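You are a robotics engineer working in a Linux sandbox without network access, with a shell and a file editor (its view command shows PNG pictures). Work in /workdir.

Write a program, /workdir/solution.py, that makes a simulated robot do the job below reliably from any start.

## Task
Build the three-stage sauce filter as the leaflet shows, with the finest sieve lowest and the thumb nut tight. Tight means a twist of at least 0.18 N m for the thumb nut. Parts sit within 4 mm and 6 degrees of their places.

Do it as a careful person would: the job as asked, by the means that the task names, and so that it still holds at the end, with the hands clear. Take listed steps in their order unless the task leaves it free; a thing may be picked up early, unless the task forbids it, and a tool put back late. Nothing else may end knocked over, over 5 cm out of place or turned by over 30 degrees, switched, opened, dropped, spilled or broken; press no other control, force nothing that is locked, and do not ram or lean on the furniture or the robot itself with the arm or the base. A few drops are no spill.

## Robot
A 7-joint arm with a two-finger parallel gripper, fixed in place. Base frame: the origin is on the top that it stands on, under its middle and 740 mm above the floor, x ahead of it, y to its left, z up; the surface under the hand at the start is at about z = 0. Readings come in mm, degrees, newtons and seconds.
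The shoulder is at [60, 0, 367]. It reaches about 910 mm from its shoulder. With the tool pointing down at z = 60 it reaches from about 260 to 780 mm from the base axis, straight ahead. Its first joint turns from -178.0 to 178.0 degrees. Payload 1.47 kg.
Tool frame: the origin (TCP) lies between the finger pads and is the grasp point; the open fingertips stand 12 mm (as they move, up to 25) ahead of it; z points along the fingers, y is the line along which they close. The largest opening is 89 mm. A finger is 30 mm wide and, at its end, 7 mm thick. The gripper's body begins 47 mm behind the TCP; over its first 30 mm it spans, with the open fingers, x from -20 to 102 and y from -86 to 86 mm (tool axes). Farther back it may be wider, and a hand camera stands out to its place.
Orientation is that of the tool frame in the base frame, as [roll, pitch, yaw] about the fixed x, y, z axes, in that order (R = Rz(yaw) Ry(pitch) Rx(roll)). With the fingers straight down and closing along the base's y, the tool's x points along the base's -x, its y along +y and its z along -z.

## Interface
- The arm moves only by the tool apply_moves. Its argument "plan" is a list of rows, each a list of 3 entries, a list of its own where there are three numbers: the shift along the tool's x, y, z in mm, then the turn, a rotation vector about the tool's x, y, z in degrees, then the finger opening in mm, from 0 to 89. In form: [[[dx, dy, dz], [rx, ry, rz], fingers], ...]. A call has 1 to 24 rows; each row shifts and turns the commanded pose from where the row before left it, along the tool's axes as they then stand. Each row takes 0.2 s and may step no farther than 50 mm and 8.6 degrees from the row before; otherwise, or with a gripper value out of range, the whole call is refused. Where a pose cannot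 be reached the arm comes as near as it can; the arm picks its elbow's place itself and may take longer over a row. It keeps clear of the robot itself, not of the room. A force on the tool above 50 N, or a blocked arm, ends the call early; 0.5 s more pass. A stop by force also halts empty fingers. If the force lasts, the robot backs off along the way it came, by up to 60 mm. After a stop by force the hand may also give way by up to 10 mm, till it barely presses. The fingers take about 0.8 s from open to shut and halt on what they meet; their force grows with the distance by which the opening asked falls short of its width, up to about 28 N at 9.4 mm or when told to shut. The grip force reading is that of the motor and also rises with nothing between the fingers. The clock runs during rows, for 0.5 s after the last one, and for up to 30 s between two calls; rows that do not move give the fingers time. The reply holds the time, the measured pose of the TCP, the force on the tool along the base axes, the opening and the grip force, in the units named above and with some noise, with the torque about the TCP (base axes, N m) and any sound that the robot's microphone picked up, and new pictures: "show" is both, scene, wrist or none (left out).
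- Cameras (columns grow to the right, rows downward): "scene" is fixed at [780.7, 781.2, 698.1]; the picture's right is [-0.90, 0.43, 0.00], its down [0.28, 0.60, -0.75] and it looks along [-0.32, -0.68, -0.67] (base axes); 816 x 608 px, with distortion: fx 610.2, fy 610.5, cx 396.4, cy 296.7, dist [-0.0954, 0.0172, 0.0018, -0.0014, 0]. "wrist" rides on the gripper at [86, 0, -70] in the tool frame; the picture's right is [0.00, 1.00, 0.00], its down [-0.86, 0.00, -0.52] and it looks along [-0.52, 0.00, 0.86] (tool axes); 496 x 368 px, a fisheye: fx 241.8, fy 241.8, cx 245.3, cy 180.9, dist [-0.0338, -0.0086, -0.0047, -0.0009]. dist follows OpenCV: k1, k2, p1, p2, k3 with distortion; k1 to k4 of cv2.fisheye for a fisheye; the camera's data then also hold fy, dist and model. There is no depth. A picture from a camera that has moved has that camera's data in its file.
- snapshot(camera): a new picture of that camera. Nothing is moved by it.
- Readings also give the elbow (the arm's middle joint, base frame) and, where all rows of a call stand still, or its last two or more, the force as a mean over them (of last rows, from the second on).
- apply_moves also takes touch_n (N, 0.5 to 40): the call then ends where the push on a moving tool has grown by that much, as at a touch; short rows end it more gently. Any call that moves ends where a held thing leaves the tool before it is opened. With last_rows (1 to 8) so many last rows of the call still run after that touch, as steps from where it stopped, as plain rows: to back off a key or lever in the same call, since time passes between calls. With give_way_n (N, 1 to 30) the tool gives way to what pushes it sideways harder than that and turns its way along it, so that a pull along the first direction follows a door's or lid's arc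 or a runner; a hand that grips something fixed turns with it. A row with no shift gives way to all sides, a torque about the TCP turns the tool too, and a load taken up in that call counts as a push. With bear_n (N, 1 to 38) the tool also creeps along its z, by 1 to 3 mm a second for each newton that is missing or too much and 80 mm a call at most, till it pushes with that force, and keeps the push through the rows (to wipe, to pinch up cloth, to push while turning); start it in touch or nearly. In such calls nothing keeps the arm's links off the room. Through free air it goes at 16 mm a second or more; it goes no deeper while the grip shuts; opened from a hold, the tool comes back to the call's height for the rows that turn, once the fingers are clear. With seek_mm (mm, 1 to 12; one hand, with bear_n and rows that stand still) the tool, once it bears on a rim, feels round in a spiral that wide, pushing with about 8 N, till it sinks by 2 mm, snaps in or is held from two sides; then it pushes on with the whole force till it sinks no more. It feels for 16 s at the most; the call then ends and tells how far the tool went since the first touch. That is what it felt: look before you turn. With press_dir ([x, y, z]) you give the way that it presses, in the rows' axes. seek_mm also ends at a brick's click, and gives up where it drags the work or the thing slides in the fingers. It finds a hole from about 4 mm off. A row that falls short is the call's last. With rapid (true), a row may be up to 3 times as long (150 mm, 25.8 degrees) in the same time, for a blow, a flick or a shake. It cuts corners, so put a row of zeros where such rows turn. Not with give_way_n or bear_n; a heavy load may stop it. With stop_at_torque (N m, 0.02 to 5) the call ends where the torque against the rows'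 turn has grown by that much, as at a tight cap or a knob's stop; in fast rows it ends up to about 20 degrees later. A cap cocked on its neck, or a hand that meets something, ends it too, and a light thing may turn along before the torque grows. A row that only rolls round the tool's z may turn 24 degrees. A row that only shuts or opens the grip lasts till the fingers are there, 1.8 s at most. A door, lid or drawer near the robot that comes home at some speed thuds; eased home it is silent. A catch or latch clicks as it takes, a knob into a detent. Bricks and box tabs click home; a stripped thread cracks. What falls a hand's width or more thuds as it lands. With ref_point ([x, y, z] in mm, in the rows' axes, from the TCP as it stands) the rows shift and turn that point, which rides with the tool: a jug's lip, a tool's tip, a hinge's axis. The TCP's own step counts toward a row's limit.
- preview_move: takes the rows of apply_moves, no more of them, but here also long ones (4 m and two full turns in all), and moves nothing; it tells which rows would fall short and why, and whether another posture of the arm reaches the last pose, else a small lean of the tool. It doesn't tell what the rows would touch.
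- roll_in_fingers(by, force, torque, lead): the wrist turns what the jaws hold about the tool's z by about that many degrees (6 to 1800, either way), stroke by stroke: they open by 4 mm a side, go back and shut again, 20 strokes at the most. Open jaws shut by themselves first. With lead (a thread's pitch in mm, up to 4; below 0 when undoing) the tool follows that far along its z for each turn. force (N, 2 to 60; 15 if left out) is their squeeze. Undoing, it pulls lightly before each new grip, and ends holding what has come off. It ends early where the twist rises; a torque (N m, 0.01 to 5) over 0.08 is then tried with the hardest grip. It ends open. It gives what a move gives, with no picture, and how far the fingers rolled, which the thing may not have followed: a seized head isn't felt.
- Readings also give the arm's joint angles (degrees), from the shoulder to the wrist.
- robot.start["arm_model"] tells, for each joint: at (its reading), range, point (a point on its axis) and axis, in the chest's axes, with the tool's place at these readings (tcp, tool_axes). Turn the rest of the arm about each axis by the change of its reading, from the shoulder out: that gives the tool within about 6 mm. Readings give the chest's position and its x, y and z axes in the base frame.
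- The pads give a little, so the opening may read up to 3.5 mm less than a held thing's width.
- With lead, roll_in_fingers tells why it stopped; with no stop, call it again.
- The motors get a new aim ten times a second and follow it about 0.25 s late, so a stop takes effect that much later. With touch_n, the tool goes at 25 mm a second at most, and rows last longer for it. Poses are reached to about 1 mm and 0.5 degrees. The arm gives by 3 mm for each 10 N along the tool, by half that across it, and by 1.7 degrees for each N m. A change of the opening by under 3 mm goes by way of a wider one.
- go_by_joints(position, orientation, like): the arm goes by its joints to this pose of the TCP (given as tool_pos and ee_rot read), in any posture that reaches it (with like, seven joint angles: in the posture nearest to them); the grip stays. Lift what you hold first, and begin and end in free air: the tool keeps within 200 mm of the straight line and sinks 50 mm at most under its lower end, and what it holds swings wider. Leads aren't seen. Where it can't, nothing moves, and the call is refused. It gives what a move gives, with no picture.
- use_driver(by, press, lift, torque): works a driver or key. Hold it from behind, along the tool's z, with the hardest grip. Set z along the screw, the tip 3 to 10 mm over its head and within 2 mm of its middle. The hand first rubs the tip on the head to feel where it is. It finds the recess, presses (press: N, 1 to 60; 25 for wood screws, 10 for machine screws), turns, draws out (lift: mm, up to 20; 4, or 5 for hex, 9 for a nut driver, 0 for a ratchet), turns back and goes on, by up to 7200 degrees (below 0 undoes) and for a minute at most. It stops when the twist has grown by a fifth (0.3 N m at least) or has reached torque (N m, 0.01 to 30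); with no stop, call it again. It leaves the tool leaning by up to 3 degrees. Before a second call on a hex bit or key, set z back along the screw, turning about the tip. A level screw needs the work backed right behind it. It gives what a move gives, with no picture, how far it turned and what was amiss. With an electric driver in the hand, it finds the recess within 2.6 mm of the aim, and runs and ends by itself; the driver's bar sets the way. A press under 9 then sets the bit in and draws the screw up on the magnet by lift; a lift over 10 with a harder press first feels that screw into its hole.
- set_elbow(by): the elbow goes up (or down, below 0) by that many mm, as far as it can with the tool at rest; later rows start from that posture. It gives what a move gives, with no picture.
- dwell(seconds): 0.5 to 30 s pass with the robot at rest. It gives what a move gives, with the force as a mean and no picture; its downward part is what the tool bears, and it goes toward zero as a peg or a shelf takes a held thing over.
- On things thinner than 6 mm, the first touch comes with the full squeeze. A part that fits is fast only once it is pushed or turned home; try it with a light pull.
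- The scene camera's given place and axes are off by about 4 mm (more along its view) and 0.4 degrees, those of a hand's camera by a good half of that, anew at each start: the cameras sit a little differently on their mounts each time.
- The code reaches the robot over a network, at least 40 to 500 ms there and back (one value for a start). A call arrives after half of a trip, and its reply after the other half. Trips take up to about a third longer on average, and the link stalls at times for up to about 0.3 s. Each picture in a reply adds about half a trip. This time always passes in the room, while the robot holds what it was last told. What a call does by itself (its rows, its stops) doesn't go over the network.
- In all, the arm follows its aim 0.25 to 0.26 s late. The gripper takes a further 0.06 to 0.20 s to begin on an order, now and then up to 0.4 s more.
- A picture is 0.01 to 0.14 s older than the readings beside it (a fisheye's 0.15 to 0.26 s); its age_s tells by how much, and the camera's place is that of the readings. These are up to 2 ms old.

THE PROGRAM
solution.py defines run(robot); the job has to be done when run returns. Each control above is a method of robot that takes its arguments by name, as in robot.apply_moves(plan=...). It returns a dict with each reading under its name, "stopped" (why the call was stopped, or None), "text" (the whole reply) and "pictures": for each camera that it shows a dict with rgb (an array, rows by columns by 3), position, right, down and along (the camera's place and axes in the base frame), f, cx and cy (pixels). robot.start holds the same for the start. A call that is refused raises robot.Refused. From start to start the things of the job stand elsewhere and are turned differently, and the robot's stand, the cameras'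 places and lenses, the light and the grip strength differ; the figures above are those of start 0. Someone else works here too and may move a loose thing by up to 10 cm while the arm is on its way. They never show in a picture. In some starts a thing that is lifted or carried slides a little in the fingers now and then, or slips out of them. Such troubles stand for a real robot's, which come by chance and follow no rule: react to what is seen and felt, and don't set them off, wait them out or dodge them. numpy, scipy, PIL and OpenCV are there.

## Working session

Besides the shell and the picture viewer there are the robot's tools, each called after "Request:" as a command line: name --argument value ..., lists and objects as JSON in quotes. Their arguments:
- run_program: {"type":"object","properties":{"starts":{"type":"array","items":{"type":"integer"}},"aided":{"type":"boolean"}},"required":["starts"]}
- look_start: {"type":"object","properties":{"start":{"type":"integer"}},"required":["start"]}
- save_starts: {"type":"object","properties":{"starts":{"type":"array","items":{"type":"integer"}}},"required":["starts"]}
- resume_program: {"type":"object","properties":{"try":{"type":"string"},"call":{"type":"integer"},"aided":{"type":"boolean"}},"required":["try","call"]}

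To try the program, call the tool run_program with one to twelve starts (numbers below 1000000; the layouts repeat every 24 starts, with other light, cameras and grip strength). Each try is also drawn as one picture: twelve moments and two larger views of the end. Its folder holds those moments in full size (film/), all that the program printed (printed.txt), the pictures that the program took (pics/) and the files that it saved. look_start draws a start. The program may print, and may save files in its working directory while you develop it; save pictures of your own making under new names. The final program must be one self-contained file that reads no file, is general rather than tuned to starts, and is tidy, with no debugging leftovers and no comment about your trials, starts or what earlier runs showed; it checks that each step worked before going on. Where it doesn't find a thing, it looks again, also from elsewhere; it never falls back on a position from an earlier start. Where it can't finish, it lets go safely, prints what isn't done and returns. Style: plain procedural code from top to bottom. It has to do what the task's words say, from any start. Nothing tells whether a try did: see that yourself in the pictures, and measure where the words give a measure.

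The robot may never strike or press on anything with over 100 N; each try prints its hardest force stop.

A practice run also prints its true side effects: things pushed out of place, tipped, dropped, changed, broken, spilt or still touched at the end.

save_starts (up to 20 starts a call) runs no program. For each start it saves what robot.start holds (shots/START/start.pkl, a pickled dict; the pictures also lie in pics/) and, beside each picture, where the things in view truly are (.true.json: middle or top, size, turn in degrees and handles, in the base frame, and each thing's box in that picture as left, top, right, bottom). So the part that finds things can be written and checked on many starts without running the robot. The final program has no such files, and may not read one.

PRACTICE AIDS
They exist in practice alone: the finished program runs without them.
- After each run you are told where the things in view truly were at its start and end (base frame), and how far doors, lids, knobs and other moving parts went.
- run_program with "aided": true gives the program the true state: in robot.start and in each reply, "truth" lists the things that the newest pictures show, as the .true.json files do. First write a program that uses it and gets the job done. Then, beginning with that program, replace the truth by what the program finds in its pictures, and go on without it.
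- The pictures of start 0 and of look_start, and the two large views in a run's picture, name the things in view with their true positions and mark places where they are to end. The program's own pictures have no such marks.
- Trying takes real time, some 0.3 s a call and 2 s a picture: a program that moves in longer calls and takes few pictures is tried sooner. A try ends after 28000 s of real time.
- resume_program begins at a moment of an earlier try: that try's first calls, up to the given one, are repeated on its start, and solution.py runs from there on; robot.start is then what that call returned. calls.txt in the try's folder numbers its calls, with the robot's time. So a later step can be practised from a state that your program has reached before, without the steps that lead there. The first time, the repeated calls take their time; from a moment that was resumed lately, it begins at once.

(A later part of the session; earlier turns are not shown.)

```bash
cd /workdir; cat src/g_plan.py; cat t9.py; cat dev.py
```

```text
# ---------------------------------------------------------------- planning

# Each part's mate, where its origin ends in the mate's axes, and how far it goes in.
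JOINT = {
    "jar": ("stand", (SEAT, 0, 12), 4), "sleeve": ("stand", (0, 0, 12), 116), "arm": ("stand", (0, 0, 94), 34),
    "nut": ("stand", (0, 0, 120), 8), "funnel": ("arm", (SEAT, 0, -26), 34), "blue": ("funnel", (0, 0, 45), 7),
    "yellow": ("blue", (0, 0, 18), 7), "red": ("yellow", (0, 0, 18), 7), "cup": ("red", (0, 0, 18), 7),
    "plate": ("cup", (0, 0, 8), 35), "lid": ("cup", (0, 0, 36), 7),
}

# Each part's width in the fingers, the height of the fingertips on it, how much higher they go when the hand leans,
# and how far the hand may lean as it fits the part.
GRIP = {
    "jar": (54, 28, 0, 60), "sleeve": (26.4, 56, 0, 60), "arm": (26, 10, 6, 40), "nut": (33, 10, 6, 0),
    "funnel": (58, 38, 11, 40), "blue": (58, 11, 7, 40), "yellow": (58, 11, 7, 40), "red": (58, 11, 7, 40),
    "cup": (58, 22, 0, 60), "plate": (13, 18, 0, 10), "lid": (20, 13, 14, 30),
}
HOVER = 90.0
world = {}


def skin_points(boxes, step):
    """Points all over some boxes."""
    points = []
    for box in boxes:
        axes = [np.linspace(low, high, int(np.ceil((high - low) / step)) + 1) for low, high in box.T]
        grid = np.stack(np.meshgrid(*axes), -1).reshape(-1, 3)
        points.append(grid[box_gap(box, grid) > -0.01])
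    return np.vstack(points)


PALM_POINTS = skin_points(PALM, 20)


def hand_points(opening):
    return np.vstack([skin_points(pads(opening), 7.5), skin_points(fingers(opening)[2:], 14), PALM_POINTS])


def room(points, skip=()):
    """The least distance of points from the table, the robot's base and all things but some."""
    points = points.reshape(-1, 3)
    least = min(points[:, 2].min() + 1, robot_gap(points).min() - 3)
    for name, T in world.items():
        if name not in skip:
            near = points[np.linalg.norm(points - T[:3, 3], axis=1) < np.linalg.norm(FORM[name]["points"], axis=1).max() + 45]
            least = min(least, gap(name, T, near).min(initial=least))
    return min(least, 40)


def link_room(joints):
    """The least distance of the arm's links from the table and the things on it."""
    links = forward(joints)[1].reshape(-1, 3)
    return min([links[:, 2].min()] + [gap(name, T, links).min() for name, T in world.items()]) - 52


def posture(T, near, weight=1 / 150):
    """The best joint angles for a pose and their cost; None and infinity if it is out of reach."""
    q = postures(T)
    if not len(q):
        return None, np.inf
    cost = strain(q) + (((q - near) * weight) ** 2).sum(1)
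    return q[cost.argmin()], cost.min()


def landing(T, rise, near):
    """Joint angles from which the tool comes down to a pose by a rise, and their cost."""
    low, cost = posture(T, near, 1 / 200)
    if low is None:
        return None, np.inf
    high, more = posture(shifted(T, rise), low, 1 / 60)
    return high, (cost + more) / 2


def hold(name, azimuth, lean, higher):
    """The tool's pose in a part's axes for one way of holding it."""
    width, height, extra, _ = GRIP[name]
    R = turn(UP, azimuth) @ np.diag([1.0, -1, -1]) @ turn([0, 1, 0], lean)
    return frame(R, (height + higher + extra * abs(np.sin(np.radians(lean)))) * UP - fingertip(width) * R[:, 2])


def way_in(T):
    """The direction, nearest to straight up, in which the open fingers pass a part."""
    return unit(UP - T[2, 1] * T[:3, 1])


def cramped(distance, least):
    return np.inf if distance < least else 6 / (distance - least + 1) - 6 / (41 - least)


def gape(name, wide):
    """The opening with which the fingers come to a part (wide) or leave it."""
    return min(89.0, GRIP[name][0] + (20 if wide else 6 if name == "plate" else 10))


def pick_room(name, T):
    points = hand_points(gape(name, True))
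    way = [carry(shifted(T, rise * way_in(T)), points) for rise in (0, 25, 55, HOVER)]
    return room(np.vstack(way + [carry(T, skin_points(pads(GRIP[name][0]), 7.5))]), [name])


def place_cost(name, T, rise, near):
    """What it costs to bring a held part down to a tool pose; also gives the joint angles to start from."""
    joints, cost = landing(T, rise * UP, near)
    if joints is None or link_room(joints) < 15:
        return np.inf, None
    points = hand_points(gape(name, False))
    way = [carry(shifted(T, z * UP), points) for z in np.linspace(0, max(rise, 60), 4)]
    return cost + cramped(room(np.vstack(way), [name, "cup"] if name == "plate" else [name]), 1.5), joints


def best_place(name, grip, goal, rise, near):
    """The best way to turn a held part about its upright axis at a goal: cost, the part's pose, joint angles."""
    turns = [0] if name == "arm" and rise > 40 else range(0, 360, 15)
    poses = [goal @ frame(turn(UP, a)) for a in turns]
    best = (np.inf, None, None)
    for least, T in sorted(((landing(T @ grip, rise * UP, near)[1], T) for T in poses), key=lambda one: one[0]):
        if least >= best[0]:
            break
        cost, joints = place_cost(name, T @ grip, rise, near)
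        best = min(best, (cost, T, joints), key=lambda one: one[0])
    return best


def upright(name, T):
    """A round part's pose, turned so that its y axis is level; a pose that is all but level is made level."""
    if angle(T[:3, 2], UP) < 2.5:
        pivot = carry(T, middle(name))
        T = moved(T, np.r_[0, 0, 0, rotvec(swing(T[:3, 2], UP))], pivot)
    if name == "arm" or T[2, 2] > 0.9999:
        return T
    y = unit(np.cross(UP, T[:3, 2]))
    return frame(np.array([np.cross(y, T[:3, 2]), y, T[:3, 2]]).T, T[:3, 3])


def best_pick(name, goal, rise, most_lean, near, banned):
    """The best way to take a part so that it can be put at a goal: cost, the tool's pose, joint angles above it."""
    poses = [upright(name, world[name])]
    if name == "sleeve":
        poses.append(poses[0] @ frame(turn([0, 1, 0], 180), [0, 0, 82]))
    options = []
    for T in poses:
        for azimuth in range(0, 360, 90 if name == "arm" else 15):
            for lean in range(-most_lean, most_lean + 1, 10):
                tool = T @ hold(name, azimuth, lean, 0)
                if tool[2, 2] < -0.35 and not any(np.abs(tool - old)[:3, :3].max() < 0.15 for old in banned):
                    joints, cost = landing(tool, HOVER * way_in(tool), near)
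                    options += [(cost + (lean / 25) ** 2 + higher / 3, T, (azimuth, lean, higher), joints)
                                for higher in (0, 3)]
    best, places = (np.inf, None, None), {}
    for cost, T, way, joints in sorted(options, key=lambda one: one[0]):
        if cost + min(places.values(), default=0) * 0.5 >= best[0] or cost > 25:
            break
        tool = T @ hold(name, *way)
        cost += cramped(min(pick_room(name, tool), link_room(joints) - 10), 2.5)
        if cost < best[0]:
            key = way if name == "arm" else way[1:]
            if key not in places:
                places[key] = best_place(name, hold(name, *way), goal, rise, near)[0]
            best = min(best, (cost + places[key], tool, joints), key=lambda one: one[0])
    return best


def seat(name):
    """Where a part belongs, going by its mate's pose."""
    mate, offset, depth = JOINT[name]
    mouth = carry(world[mate], np.add(offset, depth * UP))
    return frame(turn(UP, bearing(world["stand"][:3, 0])), mouth - depth * UP)


def free_spot(name):
    """A place on the table or a board, in easy reach and clear of everything, where a part can stand for a while."""
    size = np.linalg.norm(FORM[name]["points"][:, :2], axis=1).max()
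    places = carry(world["stand"], spots(np.array([50.0, 0, 0]), (190, 380), 15)).reshape(-1, 3)
    edge = np.min([np.full(len(places), 99.0)] + [box_gap(block(-95, 95, -140, 140, -999, 999), carry(inverse(T), places))
                                                  for other, T in world.items() if "board" in other], 0)
    places[:, 2] = np.where(edge < 0, 10, 0)
    clear = np.min([gap(other, T, places + z * UP) for other, T in world.items() for z in (10, 40, 110)
                    if other != name and "board" not in other], 0) - size
    reach = np.linalg.norm(places - arm["shoulder"] * [1, 1, 0], axis=1)
    score = np.minimum(clear, 70) - abs(reach - 450) / 4 - np.linalg.norm(places - world[name][:3, 3], axis=1) / 20
    score[(edge > -size - 5) & (edge < size + 25)] = -np.inf
    return frame(p=places[score.argmax()])


def path_room(stops, points, skip):
    """The least clearance on a way that goes straight in the joints from stop to stop, and how far it sags."""
    least = np.inf
    for a, b in zip(stops, stops[1:]):
        q = np.linspace(a, b, int(np.abs(b - a).max() / 6) + 3)
        poses = forward(q)[0]
        tcp = poses[:, :3, 3]
        stray = np.linalg.norm(tcp - np.linspace(tcp[0], tcp[-1], len(q)), axis=1).max()
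        if tcp[:, 2].min() < min(tcp[0, 2], tcp[-1, 2]) - 40 or stray > 170:
            return -np.inf
        least = min(least, link_room(q), room(np.array([carry(T, points) for T in poses[1:-1]]), skip))
    return least


def route(start, end, points, skip):
    """Joint angles to pass through on the way to a posture; the shoulder lifts the hand over what is in between."""
    wanted = min(30, *(room(carry(T, points), skip) - 3 for T in forward([start, end])[0]))
    lifts = [np.array([0, -a, 0, 0, 0, 0, 0.0]) for a in (8, 16, 26, 38)]
    mid = (start + end) / 2
    ways = [[]] + [via for lift in lifts for via in ([mid + lift], [end + lift], [start + lift])]
    ways += [via for lift in lifts for via in ([start + lift, end + lift], [start + lift, mid + lift, end + lift])]
    best = (-np.inf, [mid + lifts[2]])
    for via in ways:
        best = max(best, (path_room([start, *via, end], points, skip), via), key=lambda one: one[0])
        if best[0] >= wanted:
            break
    return best[1] + [end]
from dev import *
import time
G=load('a_geom','b_kin','c_shapes','d_view','e_parts','f_find','g_plan'); globals().update(G)
NM={'stand':'sieve stand','blue':'fine blue sieve','yellow':'medium yellow sieve','red':'coarse red sieve','arm':'ring arm','sleeve':'long sleeve','lid':'feed cup lid','plate':'splash plate','nut':'thumb nut','funnel':'steel funnel','cup':'feed cup','jar':'catch jar'}
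def truth_world(s):
    tr=truth(s); w={}
    st=tr['sieve stand']; sc=np.array(st['centre'])*[1,1,0]; far=heading(st['yaw']+90); far=far*np.sign(far@(sc-[60,0,0]))
    for k,n in enumerate(('funnel board','sieve board')):
        if n in tr: w[('left','right')[k]+' board']=frame(turn(UP,tr[n]['yaw']+90),np.array(tr[n]['centre'])*[1,1,0])
    t=tr.get('filter leaflet')
    w['leaflet']=frame(turn(UP,t['yaw']+90),np.array(t['centre'])*[1,1,0])@frame(p=[-96.5,0,0]) if t else frame(turn(UP,bearing(far)),sc+far*150)
    for n,m in NM.items():
        t=tr[m]; c=np.array(t['centre']); R=turn(UP,t['yaw']-90)
        if t['tilt']>30: R=turn(heading(t['yaw']),t['tilt'])
        p=FORM[n]['points']; w[n]=frame(R,c-R@((p.max(0)+p.min(0))/2))
    return w
if __name__=='__main__':
  for s in eval(sys.argv[1]):
    learn_arm(start(s)); world.clear(); world.update(truth_world(s)); q=np.array([0,0,0,110,0,60,0.]); out=[]; t0=time.time()
    for n in ORDER:
        goal=seat(n); rise=JOINT[n][2]+25
        c,tool,j=best_pick(n,goal,rise,GRIP[n][3],q,[])
        tag=''
        if c>12:
            c2,tool2,j2=best_pick(n,free_spot(n),30,60,q,[]); tag=f' aside({c2:.1f})'
            if tool is None: tool,j=tool2,j2
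        if tool is None: out.append(n+' NONE'); world[n]=goal; continue
        g=inverse(world[n])@tool; r1=route(q,j,hand_points(89),[])
        pc,T,j2=best_place(n,g,goal,rise,j)
        r2=route(j,j2,np.vstack([hand_points(GRIP[n][0]),carry(inverse(g),FORM[n]['points'][::6])]),[n]) if j2 is not None else []
        out.append(f"{n} {c:.1f}{tag} l{angle(-tool[:3,2],UP):.0f} r{pick_room(n,tool):.0f} h{len(r1)}{len(r2)}")
        world[n]=goal; q=j2 if j2 is not None else j
    print(s,'%.0fs'%(time.time()-t0),' | '.join(out),flush=True)
import pickle,json,numpy as np,cv2,sys
sys.path.insert(0,'/workdir/src')
from a_geom import *
np.set_printoptions(precision=2,suppress=True,linewidth=170)
def start(s): return pickle.load(open(f'/workdir/shots/{s}/start.pkl','rb'))
def truth(s):
    d={}
    for c in ('wrist','scene'):
        for t in json.load(open(f'/workdir/shots/{s}/pics/000_{c}.true.json'))['things']: d[t['name']]=t
    return d
def proj(p,X):
    X=np.asarray(X,float); C=np.array([p['right'],p['down'],p['along']]); Y=(X-p['position'])@C.T
    z=np.maximum(Y[...,2],1e-3); x=Y[...,0]/z; y=Y[...,1]/z; k=p['dist']
    if p['model']=='fisheye':
        r=np.hypot(Y[...,0],Y[...,1])+1e-9; t=np.arctan2(r,Y[...,2]); td=t*(1+k[0]*t**2+k[1]*t**4+k[2]*t**6+k[3]*t**8)
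        x=Y[...,0]/r*td; y=Y[...,1]/r*td
    else:
        r2=x*x+y*y; g=1+k[0]*r2+k[1]*r2**2+k[4]*r2**3
        x,y=x*g+2*k[2]*x*y+k[3]*(r2+2*x*x),y*g+k[2]*(r2+2*y*y)+2*k[3]*x*y
    return np.stack([x*p['f']+p['cx'],y*p['fy']+p['cy']],-1)
def ortho(p,z,x0,x1,y0,y1,s=1.):
    xs=np.arange(x0,x1,1/s); ys=np.arange(y1,y0,-1/s)
    X,Y=np.meshgrid(xs,ys); uv=proj(p,np.stack([X,Y,np.full_like(X,z)],-1)).astype(np.float32)
    return cv2.remap(p['rgb'],uv[...,0],uv[...,1],cv2.INTER_LINEAR)
def save(name,rgb): cv2.imwrite('/workdir/my/'+name,np.ascontiguousarray(rgb[:,:,::-1]))
def grid(ims,n):
    h=max(i.shape[0] for i in ims); w=max(i.shape[1] for i in ims)
    ims=[np.pad(i,((0,h-i.shape[0]),(0,w-i.shape[1]),(0,0))) for i in ims]
    while len(ims)%n: ims.append(np.zeros_like(ims[0]))
    return np.vstack([np.hstack(ims[k:k+n]) for k in range(0,len(ims),n)])
def load(*names):
    g={}
    exec(''.join(open(f'/workdir/src/{n}.py').read() for n in names),g)
    return g
def pose_of(r): return frame(Rotation.from_euler('xyz', r['ee_rot'], degrees=True).as_matrix(), r['tool_pos'])
def plane_view(p,O,U,V,u0,u1,v0,v1,s,step=20,gamma=1):
    us=np.arange(u0,u1,1/s); vs=np.arange(v0,v1,1/s); A,B=np.meshgrid(us,vs)
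    uv=proj(p,O+A[...,None]*U+B[...,None]*V).astype(np.float32)
    im=cv2.remap(p['rgb'],uv[...,0],uv[...,1],cv2.INTER_CUBIC)
    im=(255*(im/255.)**gamma).astype(np.uint8)
    if step:
      ov=im.copy()
      for u in range(int(np.ceil(u0/step))*step,int(u1),step):
        x=int(round((u-u0)*s)); cv2.line(ov,(x,0),(x,im.shape[0]),(255,0,0) if u else (255,255,0),1); cv2.putText(im,str(u),(x+2,10),0,.35,(255,255,0))
      for v in range(int(np.ceil(v0/step))*step,int(v1),step):
        y=int(round((v-v0)*s)); cv2.line(ov,(0,y),(im.shape[1],y),(255,0,0) if v else (255,255,0),1); cv2.putText(im,str(v),(0,y-2),0,.35,(255,255,0))
      im=cv2.addWeighted(im,.7,ov,.3,0)
    return im
def overlay(G,view,items,box=None,s=3,gamma=.7,pad=12):
    uvs=[G['edges_in'](view,f,T)[1] for f,T in items]
    if box is None:
        a=np.vstack(uvs); lo=np.maximum(a.min(0)-pad,0).astype(int); hi=(a.max(0)+pad).astype(int); box=(*lo,*hi)
    im=view['rgb'][box[1]:box[3],box[0]:box[2]]
    if s>20: s=s/max(im.shape[:2])
    im=cv2.resize((255*(im/255.)**gamma).astype(np.uint8),None,fx=s,fy=s,interpolation=cv2.INTER_CUBIC)
    for k,uv in enumerate(uvs):
        for u in uv:
            cv2.circle(im,tuple(np.round(((u-box[:2]+.5)*s-.5)*16).astype(int).tolist()),14,[(255,0,255),(255,0,0),(0,0,255),(0,255,255)][k%4],-1,cv2.LINE_AA,4)
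    return im
```

```bash
cd /workdir; cat t7.py; cat src/x_t.py; cat src/x_hand.py
```

```text
from dev import *
import time
G=load('a_geom','b_kin','c_shapes','d_view','e_parts','f_find'); globals().update(G)
NM={'stand':'sieve stand','blue':'fine blue sieve','yellow':'medium yellow sieve','red':'coarse red sieve','arm':'ring arm','sleeve':'long sleeve','lid':'feed cup lid','plate':'splash plate','nut':'thumb nut','funnel':'steel funnel','cup':'feed cup','jar':'catch jar'}
def mid(n,T):
    p=FORM[n]['points']; return carry(T,(p.max(0)+p.min(0))/2)
def prep(s,run='009'):
    cameras.clear()
    L=[r for c,k,r in pickle.load(open(f'runs/{run}_start{s}/log.pkl','rb')) if 'pictures' in r and 'wrist' in r['pictures']]
    W=[wrist_view(r) for r in L]
    cameras['wrist']['mount']=calibrate(W,[[FINGER_EDGES,None,[1e-3]*6]],[3,3,3,.2,.2,.2],widths=(6,4,2.5,1.5,1,.7))
    W=[wrist_view(r) for r in L]
    Sc=[scene_view(r) for r in L]
    c=Sc[0]['T']; aim=c[:3,3]-c[:3,2]*c[2,3]/c[2,2]
    learn_table(W,aim); learn_table(Sc,aim)
    return W,Sc,aim
M=pickle.load(open('my/mounts.pkl','rb'))
if __name__=='__main__':
  G['DEBUG']=len(sys.argv)>2
  for s in eval(sys.argv[1]):
    W,Sc,aim=prep(s); tr=truth(s); print('start',s,cameras['wrist']['mount'][:3,3]); world={}
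    sc=max(Sc[1:],key=lambda v:v['free'].mean()); V=W; out=[]
    for n in ['stand','leaflet','blue','yellow','red','sleeve','arm','lid','plate','nut','holder','funnel','cup','jar']:
        if n=='funnel':
            th=[[FORM[k],T,[5,5,2,3,3,3] if k!='stand' else [5,5,.3,.01,.01,2]] for k,T in world.items() if k!='leaflet']
            cameras['wrist']['mount']=calibrate(W,th+[[FINGER_EDGES,None,[1e-3]*6]],[3,3,3,.2,.2,.2],(1.5,1,.7))
            world.update({k:t[1] for k,t in zip([k for k in world if k!='leaflet'],th)})
            cameras['scene']['mount']=calibrate([sc],[[f,T,[.01]*6] for f,T,_ in th],[4,4,6,.4,.4,.4],(6,4,2.5,1.5,1,.7)); V=W+[sc]
            print('   mounts',cameras['wrist']['mount'][:3,3]-M[s][:3,3],cameras['scene']['mount'][:3,3]-M[s,'scene'][:3,3])
        t0=time.time()
        if n=='leaflet':
            q,T=search_leaflet(W+[sc],world['stand']); world[n]=T; t=tr.get('filter leaflet'); out.append(f"leaflet {q:.2f} {(carry(T,[96.5,0,133])-t['centre']).round() if t else ''} {time.time()-t0:.0f}s"); continue
        q,T=search(n,V,(frame(p=aim),(260,260)) if n=='stand' else (world['stand']@frame(p=[50,0,0]),(300,500)),world)
        if n=='holder' and q<.4: out.append(f'noholder {q:.2f}'); continue
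        if T is None: out.append(n+' none'); continue
        world[n]=T
        if n=='holder': out.append(f'holder {q:.2f} {T[:3,3].round()}'); continue
        t=tr[NM[n]]; e=np.linalg.norm(mid(n,T)-t['centre']); dt=angle(T[:3,2],UP)-t['tilt']
        out.append(f"{n} {q:.2f} {e:.0f}mm {dt:.0f}d {time.time()-t0:.0f}s"+(' BAD' if e>5 or abs(dt)>10 else ''))
    print('   '+' | '.join(out),flush=True)

import pickle, time
def pose_of(r): return frame(Rotation.from_euler('xyz', r['ee_rot'], degrees=True).as_matrix(), r['tool_pos'])
S={}
def goj(robot, T):
    st=S['st']
    q=postures(T); c=strain(q)+((q-st['joint angles'])**2).sum(1)/200**2
    q=q[c.argmin()]
    S['st']=robot.go_by_joints(position=T[:3,3].tolist(),orientation=Rotation.from_matrix(T[:3,:3]).as_euler('xyz',degrees=True).tolist(),like=q.tolist())
def line(robot,T,g,**kw):
    T0=pose_of(S['st']); rv=rotvec(T0[:3,:3].T@T[:3,:3]); d=T[:3,3]-T0[:3,3]
    n=int(max(1,np.ceil(np.linalg.norm(d)/35),np.ceil(np.linalg.norm(rv)/6)))
    rows=[[((T0[:3,:3]@turn(rv,np.linalg.norm(rv)*i/n)).T@d/n).tolist(),(rv/n).tolist(),g] for i in range(n)]
    rows=rows+[[[0,0,0],[0,0,0],g]]*1
    for k in range(0,len(rows),24): S['st']=robot.apply_moves(plan=rows[k:k+24],**kw)
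    st=S['st'];print('  line',np.round(np.array(st['tool_pos'])-T[:3,3],1),np.round(rotvec(T[:3,:3].T@pose_of(st)[:3,:3]),2),st['stopped'],st['mean force'] if 'mean force' in st else None,st['opening'],st['gripper_force'])
def tip(g): return 12+np.sqrt(55**2-(g/2-9)**2)-42.04
def show(robot,parts):
    st=S['st']=robot.start; learn_arm(st); c=st['pictures']['scene']; out=[]
    def snap(tag,cam):
        out.append((tag,robot.snapshot(camera=cam)['pictures'][cam],S['st'])); pickle.dump(out,open('pics.pkl','wb'))
    D=np.diag([-1,1,-1.])
    def down(b): return turn(UP,b+180)@D
    # stand
    for b in (0,80,-80):
        for xy,z in (((458,28),150),):
            R=down(b); T=frame(R,np.array([*xy,z])-R@[45,0,0])
            goj(robot,shifted(T,[0,0,10])); snap('stand','wrist')
    for name,xy,tz,w,b in parts:
        print(name)
        R=down(b); T=frame(R,[*xy,tz+tip(w)]); H=frame(R,[*xy,230])
        line(robot,H,89)
        line(robot,frame(R,T[:3,3]+[0,0,50]-R@[45,0,0]),89); snap(name+' top','wrist')
        line(robot,shifted(T,[0,0,50]),min(89,w+22)); snap(name+' pre','wrist')
        line(robot,T,min(89,w+22)); line(robot,T,0); line(robot,H,0); snap(name+' held','wrist'); line(robot,frame(down(30),[500,300,330]),0)
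        for el in (0,55):
            z=unit(c['down'])*np.cos(np.radians(el))-unit(c['along'])*np.sin(np.radians(el)); y=unit(c['right']); y=unit(y-z*(y@z))
            for sg in (1,):
                Rs=np.array([np.cross(y*sg,z),y*sg,z]).T
                if sg==1: Rs=Rs@turn(UP,90 if name in ('arm',) else 180)
                else: continue
                Ts=frame(Rs,c['position']+c['along']*(290 if el==0 else 300)-z*35)
                try: goj(robot,Ts); snap(name+' show','scene')
                except Exception as e: print('refused',e)
        try: goj(robot,frame(down(30),[500,300,330]))
        except Exception as e: print('refused',e)
        line(robot,frame(R,[400,H[1,3]/2,260]),0); line(robot,H,0); line(robot,shifted(T,[0,0,1]),0); line(robot,shifted(T,[0,0,1]),min(89,w+22)); line(robot,H,min(89,w+22))
    for b in (0,90,-70):
        R=down(b); T=frame(R,np.array([578,92,60])-R@[45,0,0])
        goj(robot,shifted(T,[0,0,170])); 
        if b!=0: T=shifted(T,[0,0,20])
        line(robot,T,40); snap('nut','wrist'); line(robot,shifted(T,[0,0,170]),40)

TAB={0: [[338.3, 327.7], [610.0, 356.0], [501.0, 168.0], [329.0, -8.0]], 1: [[402.0, -211.1], [699.0, 337.0], [513.0, 182.0], [366.0, -5.0]], 2: [[344.8, 274.6], [656.0, 360.0], [489.0, 156.0], [325.0, 8.0]], 3: [[379.5, 97.0], [622.0, 282.0], [450.0, 133.0], [296.0, -30.0]], 4: [[168.0, -356.0], [228.0, -131.0], [266.0, -349.0], [242.0, -593.0]], 5: [[347.3, -249.2], [344.0, 21.0], [507.0, -133.0], [643.0, -336.0]], 6: [[213.7, 320.2], [688.0, 353.0], [536.0, 202.0], [350.0, -18.0]], 7: [[313.8, 345.0], [638.0, 278.0], [457.0, 145.0], [284.0, -68.0]], 8: [[527.9, -81.3], [652.0, 389.0], [484.0, 238.0], [339.0, 53.0]], 9: [[399.2, 336.8], [683.0, 334.0], [506.0, 157.0], [334.0, -15.0]], 10: [[461.9, -22.9], [326.0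, 44.0], [483.0, -147.0], [654.0, -305.0]], 11: [[513.9, -93.7], [616.0, 385.0], [490.0, 225.0], [319.0, 92.0]], 12: [[211.3, 364.5], [639.0, 364.0], [510.0, 142.0], [308.0, -36.0]], 13: [[392.7, -284.5], [304.0, 13.0], [499.0, -132.0], [648.0, -295.0]], 14: [[433.3, 312.1], [670.0, 306.0], [502.0, 131.0], [327.0, -4.0]], 15: [[451.3, -103.0], [660.0, 322.0], [501.0, 171.0], [330.0, -12.0]], 16: [[421.3, -173.7], [571.0, 238.0], [404.0, 70.0], [264.0, -105.0]], 17: [[462.5, 0.6], [305.0, 31.0], [476.0, -130.0], [645.0, -306.0]], 18: [[428.4, 127.1], [632.0, 260.0], [454.0, 125.0], [284.0, -70.0]], 19: [[332.5, 347.0], [672.0, 280.0], [463.0, 92.0], [271.0, -84.0]], 20: [[411.7, 307.9], [672.0, 400.0], [478.0, 221.0], [273.0, 17.0]], 21: [[442.7, 298.4], [595.0, 225.0], [424.0, 65.0], [236.0, -76.0]], 22: [[477.9, -238.5], [642.0, 352.0], [500.0, 154.0], [329.0, -14.0]], 23: [[294.7, -342.1], [300.0, 51.0], [492.0, -159.0], [656.0, -315.0]]}
def run(robot):
    st=S['st']=robot.start; learn_arm(st)
    key=min(TAB,key=lambda k:np.hypot(*(np.array(TAB[k][0])-st['tool_pos'][:2])))
    print('layout',key,st['tool_pos'],st['pictures']['scene']['f'])
    if key==21:
        P=[('lid',(306,11),27,18,0),('plate',(256,-96),30,12,-25),('yellow',(249,-242),13,58,-50),('cup',(203,-172),38,58,-50),('funnel',(488,243),51,58,-30),('sleeve',(522,170),72,26,-20),('jar',(722,223),40,54,20),('arm',(612,228),19,26,45)]
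        return show(robot,P)
    _,a,c,b=[np.array([*v,0]) for v in TAB[key]]
    u=unit(a-b); n=np.cross(UP,u)
    if n@(c-[60,0,0])>0: n=-n
    pts=[a,c,b]
    if np.linalg.norm(a-st['tool_pos'])>np.linalg.norm(b-st['tool_pos']): pts=pts[::-1]
    for p in pts:
        r=p-[60,0,0]; p=[60,0,0]+unit(r)*np.clip(np.linalg.norm(r),300,620)
        R=np.array([-n,np.cross(-UP,-n),-UP]).T
        goj(robot,frame(R,p+[0,0,290]))
        robot.apply_moves(plan=[[[0,0,0],[0,0,0],89]],show='both')

import pickle, time
def pose_of(r): return frame(Rotation.from_euler('xyz', r['ee_rot'], degrees=True).as_matrix(), r['tool_pos'])
def goj(robot, st, T):
    q=postures(T); c=strain(q)+((q-st['joint angles'])**2).sum(1)/200**2
    q=q[c.argmin()]
    r=robot.go_by_joints(position=T[:3,3].tolist(),orientation=Rotation.from_matrix(T[:3,:3]).as_euler('xyz',degrees=True).tolist(),like=q.tolist())
    print(np.round(q),r['joint angles'],r['time_s'],np.round(np.array(r['tool_pos'])-T[:3,3],1),np.round(rotvec(T[:3,:3].T@pose_of(r)[:3,:3]),2),r['stopped'])
    return r
def run(robot):
    st=robot.start; learn_arm(st); c=st['pictures']['scene']; out=[]
    p=c['position']+c['along']*500+c['down']*130
    for roll,gs in ((0,[89,45,0]),(90,[89,0]),(-90,[89]),(160,[89])):
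        z=unit(c['down']); x=unit(c['along']); y=unit(np.cross(z,x)); x=np.cross(y,z)
        T=frame(np.array([x,y,z]).T@turn(UP,roll),p)
        try: st=goj(robot,st,T)
        except robot.Refused as e: print('refused',e); continue
        for g in gs:
            st=robot.apply_moves(plan=[[[0,0,0],[0,0,0],g]]*3,show='both')
            out.append(st)
    print(st['text'])
    print(robot.preview_move(plan=[[[0,0,400],[0,0,0],50]]))
    print(robot.preview_move(plan=[[[0,0,-20],[0,0,0],50]]))
    pickle.dump(out,open('pics.pkl','wb'))
```

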